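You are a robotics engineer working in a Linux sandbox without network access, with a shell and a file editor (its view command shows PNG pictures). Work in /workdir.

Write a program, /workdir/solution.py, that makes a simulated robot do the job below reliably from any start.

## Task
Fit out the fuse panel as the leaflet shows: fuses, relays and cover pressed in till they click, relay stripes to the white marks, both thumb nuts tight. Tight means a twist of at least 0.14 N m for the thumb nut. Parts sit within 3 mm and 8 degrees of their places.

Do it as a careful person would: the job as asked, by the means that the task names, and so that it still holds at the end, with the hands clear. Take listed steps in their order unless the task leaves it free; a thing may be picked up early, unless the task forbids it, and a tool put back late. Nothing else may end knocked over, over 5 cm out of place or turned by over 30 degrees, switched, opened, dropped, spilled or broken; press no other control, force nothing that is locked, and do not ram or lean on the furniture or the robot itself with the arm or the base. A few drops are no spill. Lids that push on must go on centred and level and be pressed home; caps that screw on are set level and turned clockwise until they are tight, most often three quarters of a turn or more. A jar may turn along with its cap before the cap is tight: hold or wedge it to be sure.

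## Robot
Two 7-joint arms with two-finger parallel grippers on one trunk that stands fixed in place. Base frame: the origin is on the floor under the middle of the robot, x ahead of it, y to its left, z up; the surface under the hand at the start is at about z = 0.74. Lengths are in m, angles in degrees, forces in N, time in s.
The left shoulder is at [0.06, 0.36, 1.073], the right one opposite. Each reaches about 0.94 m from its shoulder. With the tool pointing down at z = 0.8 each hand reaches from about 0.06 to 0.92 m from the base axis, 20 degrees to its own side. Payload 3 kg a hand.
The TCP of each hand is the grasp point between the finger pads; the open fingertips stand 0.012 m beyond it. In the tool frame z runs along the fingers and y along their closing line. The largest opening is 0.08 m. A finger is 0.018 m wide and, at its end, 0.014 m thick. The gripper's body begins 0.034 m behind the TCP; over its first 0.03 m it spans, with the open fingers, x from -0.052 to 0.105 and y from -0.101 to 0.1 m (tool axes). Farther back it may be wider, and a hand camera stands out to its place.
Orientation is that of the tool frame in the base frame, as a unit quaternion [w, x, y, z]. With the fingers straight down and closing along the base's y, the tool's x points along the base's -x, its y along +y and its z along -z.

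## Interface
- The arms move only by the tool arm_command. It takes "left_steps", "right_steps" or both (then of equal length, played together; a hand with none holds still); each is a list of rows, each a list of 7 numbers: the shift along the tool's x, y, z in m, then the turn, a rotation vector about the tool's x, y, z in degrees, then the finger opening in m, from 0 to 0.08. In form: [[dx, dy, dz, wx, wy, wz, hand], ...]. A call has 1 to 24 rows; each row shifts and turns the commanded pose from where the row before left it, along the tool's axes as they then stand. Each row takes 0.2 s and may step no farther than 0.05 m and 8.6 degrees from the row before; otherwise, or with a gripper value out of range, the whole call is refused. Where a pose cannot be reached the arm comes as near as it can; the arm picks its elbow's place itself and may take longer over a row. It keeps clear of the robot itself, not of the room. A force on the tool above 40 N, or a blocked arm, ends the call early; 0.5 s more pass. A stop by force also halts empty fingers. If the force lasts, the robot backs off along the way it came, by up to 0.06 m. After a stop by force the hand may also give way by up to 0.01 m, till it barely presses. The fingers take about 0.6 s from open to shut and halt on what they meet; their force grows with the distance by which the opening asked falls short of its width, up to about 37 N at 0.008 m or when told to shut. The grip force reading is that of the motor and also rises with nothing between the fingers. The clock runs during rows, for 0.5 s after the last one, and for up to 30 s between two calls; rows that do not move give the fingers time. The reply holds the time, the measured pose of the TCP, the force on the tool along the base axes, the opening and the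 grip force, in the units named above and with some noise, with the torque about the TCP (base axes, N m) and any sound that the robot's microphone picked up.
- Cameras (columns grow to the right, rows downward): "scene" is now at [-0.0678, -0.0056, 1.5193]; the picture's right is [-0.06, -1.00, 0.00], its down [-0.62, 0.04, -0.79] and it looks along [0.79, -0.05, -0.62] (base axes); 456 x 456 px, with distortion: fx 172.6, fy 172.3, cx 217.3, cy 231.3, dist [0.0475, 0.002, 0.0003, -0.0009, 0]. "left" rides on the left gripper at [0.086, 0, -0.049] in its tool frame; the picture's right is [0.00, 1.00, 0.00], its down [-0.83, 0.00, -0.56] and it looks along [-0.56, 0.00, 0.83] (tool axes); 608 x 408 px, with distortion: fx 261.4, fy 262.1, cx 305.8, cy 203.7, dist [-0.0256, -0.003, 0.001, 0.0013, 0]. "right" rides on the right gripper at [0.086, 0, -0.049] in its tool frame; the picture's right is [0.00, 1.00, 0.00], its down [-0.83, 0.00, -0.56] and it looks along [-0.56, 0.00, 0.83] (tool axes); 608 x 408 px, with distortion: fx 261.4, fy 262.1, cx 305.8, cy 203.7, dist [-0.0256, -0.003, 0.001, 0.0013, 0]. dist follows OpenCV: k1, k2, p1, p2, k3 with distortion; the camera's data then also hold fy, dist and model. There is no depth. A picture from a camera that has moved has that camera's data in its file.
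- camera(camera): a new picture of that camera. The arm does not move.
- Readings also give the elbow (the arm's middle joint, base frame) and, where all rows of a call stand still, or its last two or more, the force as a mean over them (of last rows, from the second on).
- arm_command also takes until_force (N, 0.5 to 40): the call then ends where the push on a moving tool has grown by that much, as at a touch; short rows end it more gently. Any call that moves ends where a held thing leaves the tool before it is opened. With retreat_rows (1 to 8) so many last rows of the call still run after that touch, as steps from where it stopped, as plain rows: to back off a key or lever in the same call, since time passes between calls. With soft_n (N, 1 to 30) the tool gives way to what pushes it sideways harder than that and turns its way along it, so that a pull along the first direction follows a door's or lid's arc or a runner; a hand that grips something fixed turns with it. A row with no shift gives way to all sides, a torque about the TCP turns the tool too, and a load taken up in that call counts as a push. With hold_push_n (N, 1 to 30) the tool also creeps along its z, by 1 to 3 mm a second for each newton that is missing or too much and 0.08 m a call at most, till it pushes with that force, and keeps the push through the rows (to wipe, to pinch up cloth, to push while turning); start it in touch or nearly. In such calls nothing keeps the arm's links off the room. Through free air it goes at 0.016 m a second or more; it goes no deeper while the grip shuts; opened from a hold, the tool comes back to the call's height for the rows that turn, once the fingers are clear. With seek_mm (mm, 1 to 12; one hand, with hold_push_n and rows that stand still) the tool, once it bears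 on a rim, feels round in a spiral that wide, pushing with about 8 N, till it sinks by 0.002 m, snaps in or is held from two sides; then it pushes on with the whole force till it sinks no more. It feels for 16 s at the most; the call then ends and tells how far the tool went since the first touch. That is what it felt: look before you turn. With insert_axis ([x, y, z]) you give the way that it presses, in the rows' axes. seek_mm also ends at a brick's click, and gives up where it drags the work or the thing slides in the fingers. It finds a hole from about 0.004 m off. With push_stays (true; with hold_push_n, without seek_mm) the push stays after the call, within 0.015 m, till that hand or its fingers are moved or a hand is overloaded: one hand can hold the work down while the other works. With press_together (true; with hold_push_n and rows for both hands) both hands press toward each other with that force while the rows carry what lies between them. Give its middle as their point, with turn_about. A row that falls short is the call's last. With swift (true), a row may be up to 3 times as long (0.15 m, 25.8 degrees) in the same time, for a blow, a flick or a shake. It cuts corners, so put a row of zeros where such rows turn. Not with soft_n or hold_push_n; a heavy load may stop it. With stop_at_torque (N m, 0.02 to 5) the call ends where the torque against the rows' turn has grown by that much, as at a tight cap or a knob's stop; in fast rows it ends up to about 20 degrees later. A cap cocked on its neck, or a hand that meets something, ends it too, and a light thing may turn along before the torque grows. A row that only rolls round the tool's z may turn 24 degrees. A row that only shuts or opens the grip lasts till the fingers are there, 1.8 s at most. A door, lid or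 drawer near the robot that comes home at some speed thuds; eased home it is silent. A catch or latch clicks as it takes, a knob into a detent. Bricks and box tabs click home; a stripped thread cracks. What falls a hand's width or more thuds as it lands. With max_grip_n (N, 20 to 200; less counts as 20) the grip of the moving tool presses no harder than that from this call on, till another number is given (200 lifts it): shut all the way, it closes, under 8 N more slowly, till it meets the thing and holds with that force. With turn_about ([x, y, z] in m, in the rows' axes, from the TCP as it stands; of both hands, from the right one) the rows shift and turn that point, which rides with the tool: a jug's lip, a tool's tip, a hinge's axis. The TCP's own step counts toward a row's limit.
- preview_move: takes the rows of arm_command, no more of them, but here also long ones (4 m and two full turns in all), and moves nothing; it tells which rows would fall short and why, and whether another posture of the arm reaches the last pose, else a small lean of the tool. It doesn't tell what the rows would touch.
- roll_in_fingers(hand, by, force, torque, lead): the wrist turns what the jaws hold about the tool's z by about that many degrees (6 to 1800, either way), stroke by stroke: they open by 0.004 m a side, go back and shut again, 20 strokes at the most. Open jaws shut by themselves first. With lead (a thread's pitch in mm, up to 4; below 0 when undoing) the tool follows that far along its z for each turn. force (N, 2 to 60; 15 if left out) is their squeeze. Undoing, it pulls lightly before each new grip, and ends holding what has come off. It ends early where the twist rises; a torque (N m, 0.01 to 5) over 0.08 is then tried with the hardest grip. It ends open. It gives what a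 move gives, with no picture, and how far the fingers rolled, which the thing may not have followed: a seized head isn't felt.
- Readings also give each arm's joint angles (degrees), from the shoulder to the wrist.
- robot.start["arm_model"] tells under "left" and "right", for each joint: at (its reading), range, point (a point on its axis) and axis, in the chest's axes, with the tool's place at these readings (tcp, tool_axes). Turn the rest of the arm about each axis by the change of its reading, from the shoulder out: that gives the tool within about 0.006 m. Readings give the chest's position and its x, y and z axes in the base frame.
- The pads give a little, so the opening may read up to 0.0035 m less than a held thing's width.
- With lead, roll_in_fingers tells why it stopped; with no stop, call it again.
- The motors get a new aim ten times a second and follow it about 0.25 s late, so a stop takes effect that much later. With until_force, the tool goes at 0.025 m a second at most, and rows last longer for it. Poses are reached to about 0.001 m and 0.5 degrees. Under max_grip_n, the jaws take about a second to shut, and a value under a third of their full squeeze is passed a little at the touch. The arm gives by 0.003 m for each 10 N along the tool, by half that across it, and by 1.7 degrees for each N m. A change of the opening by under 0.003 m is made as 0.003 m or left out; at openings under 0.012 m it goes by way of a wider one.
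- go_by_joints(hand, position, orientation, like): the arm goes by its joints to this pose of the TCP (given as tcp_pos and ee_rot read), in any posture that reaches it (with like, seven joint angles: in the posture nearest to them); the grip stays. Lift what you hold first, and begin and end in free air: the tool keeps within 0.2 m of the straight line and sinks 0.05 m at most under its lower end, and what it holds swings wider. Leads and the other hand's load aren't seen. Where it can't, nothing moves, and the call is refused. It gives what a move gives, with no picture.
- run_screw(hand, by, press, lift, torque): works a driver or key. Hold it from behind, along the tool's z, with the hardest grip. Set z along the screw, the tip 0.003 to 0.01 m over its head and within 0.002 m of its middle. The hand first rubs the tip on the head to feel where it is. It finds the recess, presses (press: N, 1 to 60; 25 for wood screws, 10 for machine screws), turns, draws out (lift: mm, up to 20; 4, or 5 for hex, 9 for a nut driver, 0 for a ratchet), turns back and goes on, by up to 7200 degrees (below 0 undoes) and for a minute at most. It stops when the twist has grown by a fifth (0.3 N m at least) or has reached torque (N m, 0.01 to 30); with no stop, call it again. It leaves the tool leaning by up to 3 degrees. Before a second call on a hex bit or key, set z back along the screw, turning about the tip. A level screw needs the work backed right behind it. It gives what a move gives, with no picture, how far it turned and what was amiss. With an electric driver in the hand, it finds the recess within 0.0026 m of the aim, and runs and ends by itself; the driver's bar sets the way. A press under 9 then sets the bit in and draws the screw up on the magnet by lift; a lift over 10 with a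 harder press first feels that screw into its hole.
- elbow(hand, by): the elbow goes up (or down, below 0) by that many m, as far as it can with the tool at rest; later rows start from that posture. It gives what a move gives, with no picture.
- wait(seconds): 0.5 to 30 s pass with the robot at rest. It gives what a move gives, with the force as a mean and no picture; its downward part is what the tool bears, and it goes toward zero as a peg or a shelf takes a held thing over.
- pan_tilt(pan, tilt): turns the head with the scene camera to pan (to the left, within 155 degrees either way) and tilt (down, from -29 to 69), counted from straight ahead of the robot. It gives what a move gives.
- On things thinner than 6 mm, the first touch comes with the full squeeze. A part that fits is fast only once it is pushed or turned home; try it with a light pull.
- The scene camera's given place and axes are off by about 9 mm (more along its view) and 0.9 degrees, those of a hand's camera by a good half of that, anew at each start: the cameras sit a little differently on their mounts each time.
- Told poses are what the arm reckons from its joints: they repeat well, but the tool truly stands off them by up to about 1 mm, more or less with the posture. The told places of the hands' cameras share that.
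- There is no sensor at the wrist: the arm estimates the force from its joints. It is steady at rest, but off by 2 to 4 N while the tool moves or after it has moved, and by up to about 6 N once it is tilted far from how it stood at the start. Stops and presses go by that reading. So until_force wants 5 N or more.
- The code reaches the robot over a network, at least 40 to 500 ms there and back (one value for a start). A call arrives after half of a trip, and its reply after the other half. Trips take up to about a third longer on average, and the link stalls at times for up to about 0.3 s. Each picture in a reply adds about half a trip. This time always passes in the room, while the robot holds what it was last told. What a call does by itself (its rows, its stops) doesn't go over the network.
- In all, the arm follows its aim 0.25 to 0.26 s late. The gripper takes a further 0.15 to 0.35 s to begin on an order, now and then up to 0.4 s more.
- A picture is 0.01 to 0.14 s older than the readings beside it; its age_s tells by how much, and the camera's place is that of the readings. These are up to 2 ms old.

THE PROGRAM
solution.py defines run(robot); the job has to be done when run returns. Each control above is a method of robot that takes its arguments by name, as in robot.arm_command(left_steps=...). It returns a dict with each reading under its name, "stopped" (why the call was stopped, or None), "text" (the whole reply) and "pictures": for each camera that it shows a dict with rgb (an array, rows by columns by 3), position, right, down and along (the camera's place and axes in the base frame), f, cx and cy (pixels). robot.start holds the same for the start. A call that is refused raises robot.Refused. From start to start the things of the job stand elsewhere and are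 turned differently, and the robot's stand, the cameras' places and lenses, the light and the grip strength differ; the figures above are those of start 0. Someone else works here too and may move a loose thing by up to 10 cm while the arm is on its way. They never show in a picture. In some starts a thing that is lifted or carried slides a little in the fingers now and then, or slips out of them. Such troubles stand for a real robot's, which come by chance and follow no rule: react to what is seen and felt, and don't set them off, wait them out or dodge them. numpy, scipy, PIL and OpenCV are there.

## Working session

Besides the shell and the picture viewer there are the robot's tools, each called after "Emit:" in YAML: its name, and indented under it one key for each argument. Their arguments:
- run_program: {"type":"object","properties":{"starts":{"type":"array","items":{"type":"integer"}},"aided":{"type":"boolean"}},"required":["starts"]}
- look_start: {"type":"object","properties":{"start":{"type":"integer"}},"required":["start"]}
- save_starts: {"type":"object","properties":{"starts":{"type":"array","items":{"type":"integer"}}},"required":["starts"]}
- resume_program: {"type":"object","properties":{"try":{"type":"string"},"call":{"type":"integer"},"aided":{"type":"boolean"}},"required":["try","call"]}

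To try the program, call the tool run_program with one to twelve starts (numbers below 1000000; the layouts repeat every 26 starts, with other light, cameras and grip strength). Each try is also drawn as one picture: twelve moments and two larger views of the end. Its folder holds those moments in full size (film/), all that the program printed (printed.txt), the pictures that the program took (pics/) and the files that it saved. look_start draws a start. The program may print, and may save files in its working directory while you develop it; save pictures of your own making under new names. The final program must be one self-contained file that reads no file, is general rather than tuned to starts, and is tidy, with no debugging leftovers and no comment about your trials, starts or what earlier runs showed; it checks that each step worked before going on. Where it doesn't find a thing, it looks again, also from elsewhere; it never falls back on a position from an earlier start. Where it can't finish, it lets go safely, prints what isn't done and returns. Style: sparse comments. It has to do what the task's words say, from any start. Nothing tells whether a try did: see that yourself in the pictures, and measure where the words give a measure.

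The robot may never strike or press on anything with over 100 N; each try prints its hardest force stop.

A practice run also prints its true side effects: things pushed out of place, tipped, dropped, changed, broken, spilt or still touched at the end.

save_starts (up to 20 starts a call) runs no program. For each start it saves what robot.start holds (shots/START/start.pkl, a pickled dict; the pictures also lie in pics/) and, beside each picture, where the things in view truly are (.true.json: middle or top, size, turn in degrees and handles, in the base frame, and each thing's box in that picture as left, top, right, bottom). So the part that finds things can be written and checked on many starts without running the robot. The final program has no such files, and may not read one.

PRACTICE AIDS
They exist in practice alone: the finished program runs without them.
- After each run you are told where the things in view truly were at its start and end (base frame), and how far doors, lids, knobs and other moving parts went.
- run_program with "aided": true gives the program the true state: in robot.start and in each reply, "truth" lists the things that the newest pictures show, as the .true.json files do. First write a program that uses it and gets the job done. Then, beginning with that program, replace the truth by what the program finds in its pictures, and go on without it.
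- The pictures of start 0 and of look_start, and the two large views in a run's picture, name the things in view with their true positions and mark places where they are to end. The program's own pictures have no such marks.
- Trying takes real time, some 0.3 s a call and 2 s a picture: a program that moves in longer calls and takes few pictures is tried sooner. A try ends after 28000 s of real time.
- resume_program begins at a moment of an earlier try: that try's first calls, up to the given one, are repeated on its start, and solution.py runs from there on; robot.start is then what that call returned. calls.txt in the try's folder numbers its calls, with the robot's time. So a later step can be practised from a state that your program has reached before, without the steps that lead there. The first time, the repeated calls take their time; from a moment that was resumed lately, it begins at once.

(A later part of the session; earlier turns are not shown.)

```bash
cd /workdir; cat src/e_find.py
```

```text
# ---------------------------------------------------------------- finding parts

CUBE = frame(Rotation.create_group('O').as_matrix())
LYING, ON_EDGE, UPRIGHT = turn(Y, 90), turn(X, 90), turn(X, 180)
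LEVEL = np.array([0.01, 0.01, 0.004, 4, 4, 25])
RESTING = np.array([0.01, 0.01, 0.0003, 0.2, 0.2, 25])
FREE = np.array([0.01, 0.01, 0.01, 20, 20, 25])
STEADY = np.array([0.0005, 0.0003, 0.0005, 0.3, 0.5, 0.3])
SLIDING = np.array([0.005, 0.0003, 0.004, 0.4, 10, 0.4])
DOUBTFUL, LIKELY, SURE = 0.25, 0.4, 0.65


class Kind:
    """A sort of part.

    rests, yaws: the ways it can lie. twins: turns that leave its body looking alike.
    alike: turns that leave it fitting. downs: its axes that may point down when it is put aside.
    grips: frames with y along a line that the jaws can close on, and the half size of what they meet.
    """

    def __init__(self, name, shape, rests, yaws, twins, alike, downs, grips):
        self.name, self.family, self.shape = name, name.split()[-1], shape
        self.twins, self.alike = np.reshape(twins, (-1, 4, 4)), np.reshape(alike, (-1, 4, 4))
        self.downs, self.grips = np.array(downs), [(face, np.array(half)) for face, half in grips]
        self.body = Shape(shape.pieces[0], pitch=10 if self.family == 'cover' else 5)
        self.paint, self.half = shape.pieces[0].paint.split()[-1], shape.pieces[0].half
        self.rests = np.array([turn(Z, yaw) @ rest for rest in rests for yaw in yaws])
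        self.off_centre = -0.022 if self.family == 'cover' else 0  # keeps its end in the camera's view
        self.usual = {'fuse': 1.15, 'relay': 0.7, 'nut': 0.75}.get(self.family, 0.55)
        self.height = -carry(rests[0], shape.corners)[:, 2].min()


def plug_grips(shape):
    x, y, z = shape.pieces[0].half
    return [(np.eye(4), (x, y, z)), (turn(Z, 90), (y, x, z)), (ON_EDGE, (x, z, y))]


def fuse(colour):
    shape = fuse_shape('shaded ' + colour if 'shaded ' + colour in PAINTS else colour)
    return Kind(colour + ' fuse', shape, [LYING, ON_EDGE, UPRIGHT], range(0, 180, 30), turn(X, [0, 90, 180, 270]),
                turn(Z, [0, 180]), [X, -X],
                plug_grips(shape) + [(shift(5.9 * MM * Z) @ ON_EDGE, (0.0022, 0.0169, 0.0077))])


def relay(colour):
    shape = relay_shape('glossy black' if colour == 'black' else colour)
    kind = Kind(colour + ' relay', shape, [LYING, turn(Y, 65), turn(Y, 115)], np.arange(0, 180, 22.5), CUBE,
                np.eye(4), [X, -X, Y, -Y], plug_grips(shape))
    if colour == 'black':  # among dark things only its blades and stripe give it away
        shape.areas[shape.face_owner > 0] *= 3
        kind.body, kind.usual, kind.rests = shape, 1.0, np.vstack([kind.rests, turn(Z, 180) @ kind.rests])
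    return kind


FUSES = {colour: fuse(colour) for colour in ('green', 'yellow', 'orange', 'blue', 'red')}
RELAYS = {colour: relay(colour) for colour in ('black', 'blue', 'brown')}
THUMB_NUT = Kind('thumb nut', NUT, [UPRIGHT, LYING], range(0, 180, 30), turn(X, [0, 180]),
                 turn(Z, np.arange(0, 360, 20)), [Z],
                 [(turn(Z, yaw), (0.006, 0.0102, 0.0045)) for yaw in range(0, 180, 20)]
                 + [(shift(2 * MM * Z) @ ON_EDGE, (0.006, 0.0065, 0.006))])
MAIN_LINK = Kind('copper link', LINK, [UPRIGHT], [0], np.eye(4), turn(Z, [0, 180]), [Z],
                 [(np.eye(4), LINK.pieces[0].half)])
FUSE_COVER = Kind('fuse cover', COVER, [UPRIGHT], [0], np.eye(4), turn(Z, [0, 180]), [Z],
                  [(np.eye(4), COVER.pieces[0].half)])


class Part:
    """A part on the table; or, with the width that it is gripped by, in the frame of the tool that holds it."""

    def __init__(self, kind, pose, merit=0.0, width=0.0):
        self.kind, self.pose, self.merit, self.width = kind, pose, merit, width

    @property
    def boxes(self):
        return self.kind.shape.boxes.at(self.pose)

    def clashes(self, boxes):
        """Whether its core reaches into the boxes."""
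        return boxes.clearance(carry(self.pose, grid(*[[-0.6, 0, 0.6]] * 3) * self.kind.half)).min() < -MM


def best_views(views, point, screens, count=4):
    ring = point + grid([-0.008, 0.008], [-0.008, 0.008], [0.003])
    worth = [view.sees(ring, screens).mean() ** 2 * unit(spot(view.pose) - point)[2] / view.grain(point)
             for view in views]
    return [views[i] for i in np.argsort(worth)[::-1][:count] if worth[i] > 0.25 * max(worth)]


def focus(views, kind, paint, point, floor, screens):
    """The point near this one at which the paint gathers in all the views."""
    points = grid(point[0] + span(0.015, 0.003), point[1] + span(0.015, 0.003),
                  floor + kind.height + np.arange(0, 0.031, 0.003))
    ball = grid(*[span(0.0081, 0.004)] * 2, [0])
    ball = ball[length(ball) < 0.01]
    agreement = -2 * (points[:, 2] - floor) - 0.5 * ramp(screens.clearance(points) / kind.half.min(), 0.8, 0)
    for view in views:
        cloud = points[:, None] + 1.4 * ball @ view.pose[:3, :3].T
        agreement += view.sample(view.paint(paint), cloud).mean(1) / len(views)
    return points[agreement.argmax()]


def laid_flat(poses, shape, floor):
    """The poses tipped onto their lowest face and set on the floor."""
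    axes = poses[np.arange(len(poses)), :3, np.abs(poses[:, 2, :3]).argmax(1)]
    lean = np.cross(axes * np.sign(axes[:, 2:]), Z)
    poses = frame((spin(unit(lean) * np.arcsin(length(lean))[:, None]) @ poses)[:, :3, :3], spot(poses))
    return shift((floor - carry(poses, shape.corners)[..., 2].min(1))[:, None] * Z) @ poses


def refine(views, kind, poses, slack, screens, floor):
    """Fit the body, then choose between the turns that leave it looking alike and fit the whole."""
    def fitted(shape, poses, reaches, count):
        if slack is RESTING:
            poses = laid_flat(poses, shape, floor)
        poses = poses[np.argsort(-rate(views, shape, poses, screens))[:count]]
        poses = align(views, shape, poses, slack, np.array(reaches) * MM, screens, floor=floor)
        merits = rate(views, shape, poses, screens)
        return Part(kind, poses[merits.argmax()], merits.max() / kind.usual)

    return fitted(kind.shape, fitted(kind.body, poses, [5, 4, 3, 2, 1.5], 6).pose @ kind.twins, [3, 2, 1.5, 1], 5)


def identify(views, kind, guess, floor, screens):
    """The part of this kind that best explains the views near the guessed pose."""
    screens = screens.near(spot(guess), 0.12)
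    views = best_views(views, spot(guess), screens)
    if not views:
        return Part(kind, guess, -1)
    if kind.family in ('link', 'cover'):
        poses = shift(grid([-4, 0, 4], [-4, 0, 4], [0]) * MM) @ guess
    else:
        centres = [focus(views, kind, paint, spot(guess), floor, screens) for paint in {kind.paint, kind.shape.paints[0]}]
        poses = np.vstack([*shift(np.unique(centres, axis=0))[:, None] @ kind.rests, guess[None]])
    poses = align(views, kind.body, poses, LEVEL, np.array([6, 5, 4]) * MM, screens, floor=floor)
    poses = poses[np.argsort(-rate(views, kind.body, poses, screens))[:6]]
    flat = refine(views, kind, poses, RESTING, screens, floor)
    leaning = refine(views, kind, poses, FREE, screens, floor)
    propped = screens.clearance(carry(leaning.pose, kind.shape.points)).min() < 3 * MM
    leaning.merit -= 0.08 if propped else 0.22
    return max(flat, leaning, key=lambda part: part.merit)


def follow(view, part, screens):
    """The part as one more view shows it, at the height it is known to have; None if it has left its place."""
    shape, screens = part.kind.shape, screens.near(spot(part.pose), 0.12)
    pose = align([view], shape, part.pose, [0.002, 0.002, 0.0003, 1, 1, 2], np.array([2.5, 2, 1.5, 1]) * MM, screens)
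    merit = rate([view], shape, pose, screens)[0] / part.kind.usual
    shown = view.sees(carry(part.pose, shape.face_points), screens).mean()
    return Part(part.kind, pose[0], merit) if merit > 0.3 * part.merit * shown - 0.05 else None


def find_held(view, load):
    """The load's pose in the tool's frame as the view shows it; it can slide and pivot between the pads."""
    def fitted(poses, slack, reaches):
        return align([view], shape, poses, slack, np.array(reaches) * MM, axes=view.tool)

    shape, expected = load.kind.shape, view.tool @ load.pose
    slid = view.tool @ shift(grid([-5, 0, 5], [0], [-4, 0, 4]) * MM) @ load.pose
    slid = fitted(slid, SLIDING, [3, 2.5, 2, 1.5])
    slid = slid[np.argsort(-rate([view], shape, slid))[:2]]
    if load.kind.family == 'relay':
        slid = (slid[:, None] @ turn(Z, [0, 90, 180, 270])).reshape(-1, 4, 4)
    poses = np.vstack([fitted(expected, STEADY, [2.5, 2, 1.5, 1, 0.7]), fitted(slid, SLIDING, [1.5, 1, 0.7, 0.7])])
    merits = rate([view], shape, poses) / load.kind.usual
    merits[1:] -= 0.15 + 0.008 * np.minimum(degrees_from(poses[1:, :3, 2] @ expected[:3, 2]), 15)
    return Part(load.kind, inverse(view.tool) @ poses[merits.argmax()], merits.max(), load.width)


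def brightness(views, points):
    seen = np.array([view.frames(points) for view in views])
    light = np.array([view.sample(view.hsv(), points)[..., 2] for view in views])
    return ((light * seen).sum(0) + 0.07) / (seen.sum(0) + 0.1)


def find_leaflet(views, panel):
    """By its two dark drawings, then by where its print lies still between the views."""
    patches = [grid([0], np.r_[-178:-90:20], [30, 45, 60]), grid([0], np.r_[-35:50:20], [30, 45, 60]),
               np.vstack([grid([0], [-198, -78, -62, 72], [25, 45, 65]), grid([0], np.r_[-180:50:40], [9])])]
    poses = panel @ shift(grid(0.23 + span(0.1, 0.007), span(0.3, 0.007), [0]))
    levels = [brightness(views, carry(poses @ SLOPE, patch * MM)).mean(1) for patch in patches]
    steps = grid(span(0.018, 0.002), [0], span(8, 1))
    poses = poses[(levels[2] - np.maximum(*levels[:2])).argmax()] @ shift(steps * X) @ turn(Z, steps[:, 2])
    points = carry(poses @ SLOPE, grid([0], np.r_[-195:195:5], np.r_[15:150:6]) * MM)
    prints = np.array([view.sample(view.rgb[..., 1] - cv2.blur(view.rgb[..., 1], (15, 15)), points)
                       * view.frames(points) for view in views])
    pose = poses[((prints.sum(0) ** 2).sum(1) / (prints ** 2).sum((0, 2))).argmax()]
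    spots = grid([0], np.r_[-202:74:2], np.r_[15:80:3]) * MM
    ink = ramp(brightness(views, carry(pose @ SLOPE, spots)), 0.6, 0.4) + 1e-9
    return pose @ shift(np.clip(ink @ spots[:, 1] / ink.sum() + 0.0685, -0.008, 0.008) * Y)


class Bench:
    """What is known of the things on the table."""

    def __init__(self, panel, table):
        self.panel, self.table = panel, table
        self.stands, self.rest, self.leaflet = Boxes(), Boxes(), Boxes()
        self.loose, self.fitted = [], []

    def supports(self):
        return sum((part.boxes for part in self.fitted), (PANEL.boxes + LOOM).at(self.panel) + self.stands)

    def fixtures(self):
        return Boxes() if self.panel is None else self.supports() + self.leaflet

    def obstacles(self, without=None):
        return sum((part.boxes for part in self.loose if part is not without), self.fixtures())

    def floor(self, point):
        """Height of the table, or of the top of the panel or link rest if the point is well over that."""
        ledges = boxes_of(PANEL.pieces[:2]).at(self.panel) + self.rest
        over = (np.abs(carry(ledges.back, point)) < ledges.halves[:, 0] - 0.004)[:, :2].all(1)
        return (spot(ledges.poses)[over, 2] + ledges.halves[over, 0, 2]).max(initial=self.table)

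    def identify(self, views, kind, guess):
        fixtures = self.fixtures()
        part = identify(views, kind, guess, self.floor(spot(guess)), fixtures)
        centre, solids = spot(part.pose), boxes_of([PANEL.pieces[0], PANEL.pieces[-1]]).at(self.panel)
        afloat = centre[2] > self.table + 0.03 and self.supports().clearance(centre) > 0.03
        if (afloat or part.clashes(self.stands) or fixtures.clearance(centre) < -2 * MM
                or (solids + self.leaflet).clearance(spot(part.boxes.poses)).min() < -2.5 * MM):
            part.merit = -1
        if kind.family == 'fuse' and (kind.paint != 'red' or LOOM.at(self.panel).clearance(centre) > 0.012):
            part.merit /= 0.65 + 0.35 * ramp(abs(part.pose[2, 0]), 0.2, 0.7)  # on its edge or end it shows less
        if kind.paint == 'black' and self.floor(centre) > self.table:
            part.merit += 0.2
        if boxes_of([p for p in PANEL.pieces if p.paint == kind.paint]).at(self.panel).clearance(centre) < 0.012:
            part.merit -= 0.45
        return part

    def find_stands(self, views):
        overhead, self.stands = Overhead(views, self.table), Boxes()
        self.leaflet = LEAFLET.at(find_leaflet(views, self.panel))
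        for shape in (FUSE_RACK, RELAY_RACK, LINK_REST):
            pose, _ = overhead.locate(shape.pieces[:1], 0, range(-90, 90, 5), self.fixtures())
            pose = align(best_views(views, spot(pose) + 0.02 * Z, Boxes()), shape, pose,
                         [0.01, 0.01, 1e-4, 0.01, 0.01, 5], np.array([6, 4, 2, 2]) * MM)[0]
            self.stands += shape.boxes.at(pose)
        self.rest = LINK_REST.boxes.at(pose)

    def search(self, views, overhead, kind, count, fixtures):
        """Whatever might be a part of this kind."""
        parts = []
        if kind is FUSE_COVER:
            for height in (0.025, 0.025, 0.06):
                guess = overhead.locate(COVER.pieces, height - 0.02, range(-90, 90, 5), fixtures)[0]
                parts.append(self.identify(views, kind, guess @ shift(0.015 * Z) @ UPRIGHT))
                fixtures += COVER.boxes.at(guess)
            return parts
        if kind is MAIN_LINK:
            guesses = [overhead.locate(LINK.pieces[:1], height, range(-90, 90, 8), rim=0.007)[0]
                       for height in (0.0155, 0.0015, 0.031)]
        else:
            guesses = [shift(point) for height, spare in ((0.008, 4), (0.028, 2), (0.048, 1))
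                       for point in overhead.blobs(kind.paint, height, fixtures)[:count + spare]]
        for guess in guesses:
            if all(length((spot(guess) - spot(part.pose))[:2]) > 0.02 for part in parts if part.merit > 0.7):
                parts.append(self.identify(views, kind, guess @ UPRIGHT))
        return parts

    def take_stock(self, views, wanted):
        """Find the wanted parts afresh; where two are seen in one place, the surer one counts."""
        overhead, fixtures = Overhead(views, self.table, self.leaflet), self.fixtures()
        found = [part for kind, count in collections.Counter(wanted).items()
                 for part in self.search(views, overhead, kind, count, fixtures)]
        self.loose = []
        for part in sorted(found, key=lambda part: -part.merit):
            if part.merit > DOUBTFUL and not any(part.clashes(other.boxes) for other in self.loose):
                if part.merit > SURE or len(self.of_kind(part.kind)) < wanted.count(part.kind):
                    self.loose.append(part)

    def known(self, part):
        return any(part.clashes(other.boxes) for other in self.loose if other.merit > SURE)

    def forget(self, part):
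        self.loose = [other for other in self.loose if other is not part]

    def of_kind(self, kind):
        return [part for part in self.loose if part.kind is kind]
```

```bash
cd /workdir; cat src/f_plan.py
```

```text
# ---------------------------------------------------------------- planning

class Seat:
    """A part's place on the panel: x, y, z of its body's middle, and its yaw.

    Heights over that: entry, where it first can touch the panel; mouth, below which it has found its way
    in; proud, where the hand may let go. play: how far off it may be offered. All in mm.
    """

    def __init__(self, name, kind, place, yaw, entry, mouth, proud, play):
        self.name, self.kind = name, kind
        self.pose = shift(np.multiply(place, MM)) @ turn(Z, yaw) @ UPRIGHT
        self.entry, self.mouth, self.proud, self.play = entry * MM, mouth * MM, proud * MM, play * MM


# In the leaflet's order.
SEATS = [
    *[Seat(f'{colour} relay {i + 1}', RELAYS[colour], (*RELAY_SOCKETS[i], 44), 90, 10, 9.6, 0, 2)
      for i, colour in enumerate(('black', 'blue', 'black', 'brown'))],
    *[Seat(f'{colour} fuse {i + 1}', FUSES[colour], (*FUSE_SLOTS[i], 44.5), 90, 10.5, 10.8, 0, 2.3)
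      for i, colour in enumerate(('green', 'yellow', 'orange', 'yellow', 'blue', 'green', 'red', 'yellow'))],
    Seat('main link', MAIN_LINK, (*np.mean(STUDS, 0), 30.5), 0, 11, 7.8, 5, 1.4),
    *[Seat(f'thumb nut {i + 1}', THUMB_NUT, (*stud, 40.5), 0, 8, 10, 5, 1.4) for i, stud in enumerate(STUDS)],
    Seat('fuse cover', FUSE_COVER, (0, 0, 41), 90, 35, 4.8, 0, 2.3)]

BODY_CLOUD = np.vstack([HAND.skin(0.016), WRIST.skin(0.06)])
PAD = grid(np.r_[-7.5:8:3], [0], np.r_[-4.5:12:1]) * MM
LEANS = np.vstack([downward(0, np.arange(-42, 21, 2)), downward() @ turn(X, [-22, -11, 11, 22])])
HOVER = 0.045
EASY_GRIP, HOPELESS = 1.8, -9
Grasp = collections.namedtuple('Grasp', 'score arm tool opening load grip askew')


def finger_cloud(opening):
    return np.vstack([finger_boxes(opening).skin(0.01), finger_tips(opening).skin(0.0036)])


def grasps(part, face, half, askew):
    """Tool poses that put the pads on a pair of the part's faces."""
    target, tools = part.pose @ face, []
    line = target[:3, 1]
    lines = [line, unit(line * [1, 1, 0])][:1 + (abs(line[2]) > 0.08)]
    offsets = {'nut': [0], 'link': [0, 8, -8], 'cover': [22, -22, 60, -60]}.get(
        part.kind.family, [0, 5, -5] if askew else [0, 2.5, -2.5, 5, -5, 8.5, -8.5, 10.5, -10.5])
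    bites = [-4, 2, 5, 9.3] if askew else [-12, -9, -6, -3, 0, 2, 4, 5.5, 7, 8.2, 9.3]
    if askew:
        skews = span(45, 15) if part.kind.family in ('fuse', 'relay') else [0]
        lines = [(turn(Z, heading(line) + skew) @ turn(Y, slant))[:3, 0] for skew, slant in grid(skews, [0, -7, 7])]
    for closing in [side * line for line in lines for side in (1, -1)]:
        down = unit(closing * closing[2] - Z)
        base = frame(np.c_[np.cross(closing, down), closing, down], spot(target))
        local = inverse(base) @ target
        square = (np.degrees(np.arctan2(local[2, 0], local[0, 0])) + 45) % 90 - 45
        pitches = [square] + [pitch for pitch in range(-40, 21, 10) if abs(pitch - square) > 4]
        pitch, along, bite = grid([-42, -30, -15, 0, 14, 23] if askew else pitches, offsets, bites).T
        depth = (8 - bite) * MM - np.abs(local[2, :3]) @ half
        tools.append(base @ shift(np.c_[along * MM, 0 * along, depth]) @ turn(Y, -pitch) @ shift(-8 * MM * Z))
    return np.vstack(tools)


def kept_above(tools, floor, opening):
    """The tool poses with their fingertips raised to the floor, each only once."""
    sunk = np.maximum(floor - carry(tools, finger_tips(opening).corners().reshape(-1, 3))[..., 2].min(1), 0)
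    down = unit(tools[:, :3, 1] * tools[:, 2:3, 1] - Z)
    tools = shift(sunk[:, None] * down / down[:, 2:]) @ tools
    return tools[np.unique(np.round(tools[:, :3] * [50, 50, 50, 1000]).reshape(-1, 12), True, axis=0)[1]]


def pad_areas(tools, target, half):
    """In mm2, how much of the box's faces the worse-placed pad meets."""
    margins = half - np.abs(carry(inverse(target) @ tools[:, None], PAD + np.reshape([1, -1], (2, 1, 1)) * half[1] * Y))
    return 3 * (ramp(margins[..., 0], -MM, MM) * ramp(margins[..., 2], -MM, MM)).sum(2).min(1)


def end_on(held):
    """Whether a pad bears on the end that goes in; blades can bite into it and cling."""
    return np.abs(held[..., 1, 2]) > 0.5


def squared(held, face):
    """The part's pose in the tool's frame once the jaws have centred it."""
    target = held @ face
    line = target[:3, 1] * np.sign(target[1, 1])
    return frame((spin(np.cross(line, Y)) @ target)[:3, :3], spot(target) * [1, 0, 1]) @ inverse(face)


def best_lean(kind, held):
    """For loads: how far they are left from lying properly, in degrees, and the lean of the tool for that."""
    misfit = degrees_from(-((LEANS[:, None] @ held)[..., 2, :3] @ kind.downs.T).min(-1))
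    return misfit.min(0), LEANS[misfit.argmin(0)]


def handover(load, margin=0.0):
    """The taking hand's pose in the giving hand's frame, to hold the load by its head; None if it can't."""
    kind, axis = load.kind, load.pose[:3, 2]
    angle = degrees_from(axis[2])
    if angle < 84 or abs(axis[1]) > 0.15 or (axis[0] < 0 and angle < 170) or kind is MAIN_LINK:
        return None
    across = unit(np.cross(axis, Y))
    head = frame(np.c_[across, np.cross(axis, across), axis], spot(load.pose) - kind.half[2] * axis)
    if kind is THUMB_NUT:
        return head @ turn(Z, 90) @ shift(-2 * MM * Z) if angle > 170 else None
    if kind.family != 'relay' and abs(load.pose[1, 1]) < 0.9:
        return None
    takers = head @ shift(-np.outer([3, 4, 5], Z) * MM) @ turn(Y, -max(98 - angle, 0))
    gaps = (finger_boxes(load.width) + finger_tips(load.width)).gaps(takers, finger_cloud(load.width + 0.006))
    return takers[np.argmax(gaps > min(2 * MM, gaps.max() - 1e-6))] if gaps.max() > 1.2 * MM + margin else None


class Planner:
    def __init__(self, bench, arms):
        self.bench, self.arms = bench, arms

    def room(self, tools, opening, without=None, load=None):
        """For each tool pose, the least gap between the hand, with its load, and the things on the table."""
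        obstacles, table = self.bench.obstacles(without), self.bench.table
        fingers = finger_cloud(opening)
        if load is not None:
            fingers = np.vstack([fingers, load.boxes.skin(0.015)])
        lowest = [carry(tools, cloud)[..., 2].min(1) - table for cloud in (fingers, BODY_CLOUD)]
        return np.min([obstacles.gaps(tools, fingers, 0.03), obstacles.gaps(tools, BODY_CLOUD, 0.035) - 4 * MM,
                       np.maximum(5 * lowest[0], lowest[0]), lowest[1] - 3 * MM], 0)

    def seating(self, arm, load, seat):
        """The load's pose at its seat, turned to suit the arm; None if this grip can't put it there."""
        kind = load.kind
        if degrees_from(load.pose[2, 2]) > (4 if kind is THUMB_NUT else 16):
            return None
        if abs(spot(load.pose)[0] - kind.off_centre) > 0.012 or kind.family == 'fuse' and abs(load.pose[1, 1]) < 0.9:
            return None
        places = self.bench.panel @ seat.pose @ kind.alike
        tools = shift(seat.proud * Z) @ places @ inverse(load.pose)
        postures, strain = arm.chain.solve(tools)
        if kind is THUMB_NUT:
            strain += [0.05 * abs(arm.free_roll(posture)[0] - 10) for posture in postures]
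        strain[self.room(tools, load.width + 0.008) < -0.3 * MM] = np.inf
        best = strain.argmin()
        return places[best] if np.isfinite(strain[best]) else None

    def can_finish(self, arm, load, seat):
        """Whether the load can go to its seat from this grip, at once or by way of the other hand."""
        if self.seating(arm, load, seat) is not None:
            return True
        taker = handover(load)
        other = self.arms[arm is self.arms[0]]
        return taker is not None and self.seating(
            other, Part(load.kind, inverse(taker) @ load.pose, width=load.width), seat) is not None

    def assess(self, part, grip, tools, failed, askew):
        """Those of the tool poses that will do for this grip, as grasps for either arm."""
        kind, (face, half), options = part.kind, grip, []
        floor = self.bench.table - 0.5 * MM if kind is MAIN_LINK else self.bench.floor(spot(part.pose)) + 1.8 * MM
        tools = kept_above(tools, floor, 2 * half[1] + 0.014)
        areas, held = pad_areas(tools, part.pose @ face, half), inverse(tools) @ part.pose
        x, y, z = np.moveaxis(np.abs(carry(held, kind.shape.boxes.skin(0.004))), -1, 0)
        widths = np.where(kind is THUMB_NUT, 2 * half[1], 2 * (y * (x < 0.011) * (z < 0.0126)).max(1))
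        skews = degrees_from(np.abs((held @ face)[:, 1, 1]))
        keep = (areas > 16) & (widths < 2 * half[1] + (5 + 0.7 * skews) * MM)
        tools, areas, held, widths, skews = (a[keep] for a in (tools, areas, held, widths, skews))
        rooms = np.empty((3, len(tools)))
        for width in np.unique(np.round(widths, 3)):
            alike = np.round(widths, 3) == width
            rooms[:, alike] = [self.room(tools[alike], width + 2 * gap, part) / MM for gap in (0.007, 0.003, 0)]
        rooms = np.minimum(rooms[:2], rooms[2])
        usable = np.flatnonzero(rooms.max(0) > -3)
        if not len(usable):
            return options
        ease = 0.4 * np.minimum(rooms, 4) + np.minimum(rooms, 0) + [[0.6], [0]]
        scores = (ease.max(0) + 0.6 * np.log2(np.minimum(areas, 160) / 25) - degrees_from(-tools[:, 2, 2]) / 40
                  - skews / 40 - 15 * np.abs(spot(held)[:, 0] - kind.off_centre) - best_lean(kind, held)[0] / 25
                  - end_on(held) * (0.6 + 0.7 * spot(face).any()))
        for pose in failed:
            distance, angle = apart(tools, pose)
            scores -= 1.5 * (distance < 0.02) * (angle < 25)
        _, first, group = np.unique(np.round(8 * tools[usable, :3, 1:3]).reshape(-1, 6), True, True, axis=0)
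        for arm in self.arms:
            totals = scores[usable] - 0.4 * arm.chain.solve(tools[usable[first]])[1][group.ravel()]
            for i in np.argsort(-totals)[:min(np.isfinite(totals).sum(), 600)]:
                total, i = totals[i], usable[i]
                load = Part(kind, held[i], width=widths[i]) if askew else Part(
                    kind, squared(held[i], face), width=2 * half[1])
                options.append(Grasp(total, arm, tools[i], widths[i] + (0.014, 0.006)[ease[:, i].argmax()], load,
                                     grip, askew))
        return options

    def options(self, part, failed, askew):
        """Ways to pick the part up, square to its faces or askew; the best first."""
        options = [option for grip in part.kind.grips if abs((part.pose @ grip[0])[2, 1]) < 0.6
                   for option in self.assess(part, grip, grasps(part, *grip, askew), failed, askew)]
        return sorted(options, key=lambda option: -option.score)

    def varied(self, part, options, failed):
        """The grasps together with chance variants of the best ones; the best first."""
        chance, tip = np.random.default_rng(0), shift(0.01 * Z)
        for spread in (1, 0.6, 0.4):
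            options = sorted(options, key=lambda option: -option.score)
            for grip in part.kind.grips:
                leaders = [option for option in options if option.grip is grip][:16]
                if leaders and leaders[0].score > options[0].score - 2.5:
                    steps = spread * chance.normal(size=(250, 6)) * [0.0025, 0.001, 0.0015, 0.05, 0.06, 0.1]
                    tools = np.resize([option.tool for option in leaders], (250, 4, 4)) @ tip
                    tools = tools @ shift(steps[:, :3]) @ spin(steps[:, 3:]) @ inverse(tip)
                    options += self.assess(part, grip, tools, failed, True)
        return sorted(options, key=lambda option: -option.score)

    @staticmethod
    def reachable(grasp):
        return np.isfinite(grasp.arm.chain.solve(np.array([grasp.tool @ shift(-HOVER * Z), grasp.tool]))[1]).all()

    def grasp(self, part, seat=None, failed=()):
        """The best way to pick the part up, if possible one that leads on to the seat; None if there is none."""
        square = self.options(part, failed, False)
        best = next(filter(self.reachable, square[:60]), None)
        if best is None or best.score < EASY_GRIP:
            best = next(filter(self.reachable, self.varied(
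                part, square + self.options(part, failed, True), failed)[:100]), best)
        onward = (option for option in square if seat and best and option.score > best.score - 2.2
                  and (option.load.pose[2, 2] > 0.95 or handover(option.load, 2 * MM) is not None))
        return next((option for option in itertools.islice(onward, 40)
                     if self.reachable(option) and self.can_finish(option.arm, option.load, seat)), best)

    def grip_ease(self, part):
        grasp = self.grasp(part)
        return min(grasp.score, EASY_GRIP) if grasp else HOPELESS

    def crowded(self, part):
        """Whether the parts that go in before it would leave too little room to pick this one up."""
        bench = copy.copy(self.bench)
        turn_comes = max(i for i, seat in enumerate(SEATS) if seat.kind is part.kind)
        bench.fitted = [Part(seat.kind, bench.panel @ seat.pose) for seat in SEATS[:turn_comes]]
        if all(other.boxes.clearance(spot(part.pose)) > 0.125 for other in bench.fitted):
            return False
        later = Planner(bench, self.arms).grip_ease(part)
        return later < 0 or later < self.grip_ease(part) - 0.5

    def blocker(self, part):
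        """A loose neighbour that is in the way of gripping the part and can be moved."""
        bench, ease = copy.copy(self.bench), self.grip_ease(part)
        for other in self.bench.loose:
            if other is not part and other.kind is not MAIN_LINK and other.boxes.clearance(spot(part.pose)) < 0.11:
                bench.loose = [thing for thing in self.bench.loose if thing is not other]
                if min(Planner(bench, self.arms).grip_ease(part), self.grip_ease(other)) > ease + 0.8:
                    return other

    def slide(self, part, ease):
        """A free way along the table that leaves the part easier to grip, with an arm and a fingertip hold for it."""
        obstacles, cloud, bench = self.bench.obstacles(part), part.boxes.skin(0.005), copy.copy(self.bench)
        bench.loose = [other for other in bench.loose if other is not part]
        paths = shift(turn(Z, np.arange(0, 360, 15))[:, None, :3, 0] * np.arange(0, 0.081, 0.005)[:, None])
        gaps = obstacles.gaps(paths.reshape(-1, 4, 4), cloud).reshape(paths.shape[:2])
        free = np.minimum.accumulate(gaps, 1) > min(gaps[0, 0], 0) - 2.5 * MM
        ways, gaps = (a[:, 3::2][free[:, 3::2]] for a in (spot(paths), gaps))
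        promise = gaps - 0.1 * length(ways) - 0.4 * np.maximum(length((spot(part.pose) + ways)[:, :2]) - 0.8, 0)
        tried, best = np.empty((0, 3)), None
        for way in ways[np.argsort(-promise)]:
            if len(tried) < 10 and (length(tried - way) > 0.009).all() and (hold := self.fingertip_hold(part, way)):
                tried = np.vstack([tried, way])
                gain = Planner(bench, self.arms).grip_ease(Part(part.kind, shift(way) @ part.pose)) - ease
                if gain > 0.8:
                    ease, best = ease + gain - 0.6, (way, *hold)
        return best

    def fingertip_hold(self, part, way):
        """An arm and a pose in which its shut fingertips can bear on the part's top all along the way."""
        up = np.abs(part.pose[2, :3]).argmax()
        top = spot(part.pose) + part.pose[:3, up] * np.sign(part.pose[2, up]) * part.kind.half[up]
        leans = np.vstack([downward(0, [0, -15, 15, -30, 30]), downward() @ turn(X, [-15, 15, -30, 30])])
        tools = (turn(Z, np.arange(0, 360, 15))[:, None] @ leans).reshape(-1, 4, 4)
        tips = carry(tools, finger_tips(0).corners().reshape(-1, 3))
        lowest = tips[..., 2:] < tips[..., 2:].min(1, keepdims=True) + 0.5 * MM
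        tools = shift(top - (tips * lowest).sum(1) / lowest.sum(1)) @ tools
        room = np.min([self.room(shift(share * way) @ tools, 0, part) for share in (0, 0.5, 1)], 0)
        tools, room = tools[room > 0], room[room > 0]
        holds = []
        for arm in self.arms * bool(len(tools)):
            strain = np.maximum(*(arm.chain.solve(shift(offset) @ tools)[1] for offset in (way, HOVER * Z)))
            costs = 0.4 * strain + degrees_from(-tools[:, 2, 2]) / 40 - np.minimum(room / MM, 6) / 3
            holds.append((costs.min(), arm, tools[costs.argmin()]))
        cost, *hold = min(holds, key=lambda hold: hold[0], default=[np.inf])
        return hold if np.isfinite(cost) else None

    def siding(self, arm):
        """A tool pose that puts the load down in the clear, lying the way that is easiest to take up."""
        load = arm.load
        lean = best_lean(load.kind, load.pose[None])[1][0]
        cloud = load.boxes.skin(0.015)
        lowest = carry(lean, np.vstack([cloud, finger_cloud(load.width + 0.02), BODY_CLOUD]))[:, 2].min()
        x, y, yaw = grid(np.r_[0.40:0.55:0.02], span(0.4, 0.02), range(0, 360, 30)).T
        tools = shift(np.c_[x, y, 0 * x + self.bench.table + MM - lowest]) @ turn(Z, yaw) @ lean
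        costs = 4 * np.hypot(3 * (x - 0.46), y) - 60 * self.bench.obstacles().gaps(tools, cloud)
        costs += (tools @ load.pose)[:, 0, 2]
        best = np.argsort(costs)
        tools, costs = (a[np.r_[best[:40], best[40:1000:16]]] for a in (tools, costs))
        postures, strain = arm.chain.solve(tools)
        costs += 0.4 * strain + 10 * (self.room(tools, load.width + 0.02) < 0)
        return tools[costs.argmin()]

    def lookouts(self, point, distance):
        """An arm and two poses from which its camera sees the point well, from different sides."""
        yaw, pitch = grid(range(0, 360, 30), [0, -22, 12]).T
        fixtures, best = self.bench.fixtures(), (np.inf, None, None)
        ring = point + grid([-0.015, 0.015], [-0.015, 0.015], [0.005])
        for arm in self.arms:
            tools = aimed(arm, point, distance, yaw, pitch)
            postures, strain = arm.chain.solve(tools)
            eyes = spot(tools @ arm.camera.mount)
            hidden = np.array([fixtures.hide(ring, eye).any(0).mean() for eye in eyes])
            costs = np.where(self.room(tools, 0.08) > 0.015, 0.5 * strain + np.abs(pitch) / 40 + 2 * hidden, np.inf)
            rays = unit(eyes - point)
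            pairs = costs + costs[:, None] + np.abs(degrees_from(rays @ rays.T) - 55) / 10
            pairs += 0.02 * np.abs(postures - arm.joints).sum(1)[:, None]
            order = list(np.unravel_index(pairs.argmin(), pairs.shape))
            if pairs.min() < best[0]:
                best = pairs.min(), arm, tools[order]
        if best[1] is None:
            raise Setback('it is out of reach')
        return best[1:]

    def clear_swing(self, arm, postures):
        """Whether the hand stays clear while the joints go evenly from each posture to the next."""
        path = np.vstack([np.linspace(a, b, int(np.abs(b - a).max() / 0.06) + 4) for a, b in zip(postures, postures[1:])])
        return self.room(arm.chain.forward(path)[0], arm.width, load=arm.load).min() > 0.018


def aimed(arm, point, distance, yaw, pitch):
    """The tool pose that has the point in the middle of the camera's picture."""
    camera = downward(yaw, pitch) @ arm.camera.mount
    return shift(point - distance * camera[..., :3, 2] - spot(camera)) @ downward(yaw, pitch)
```

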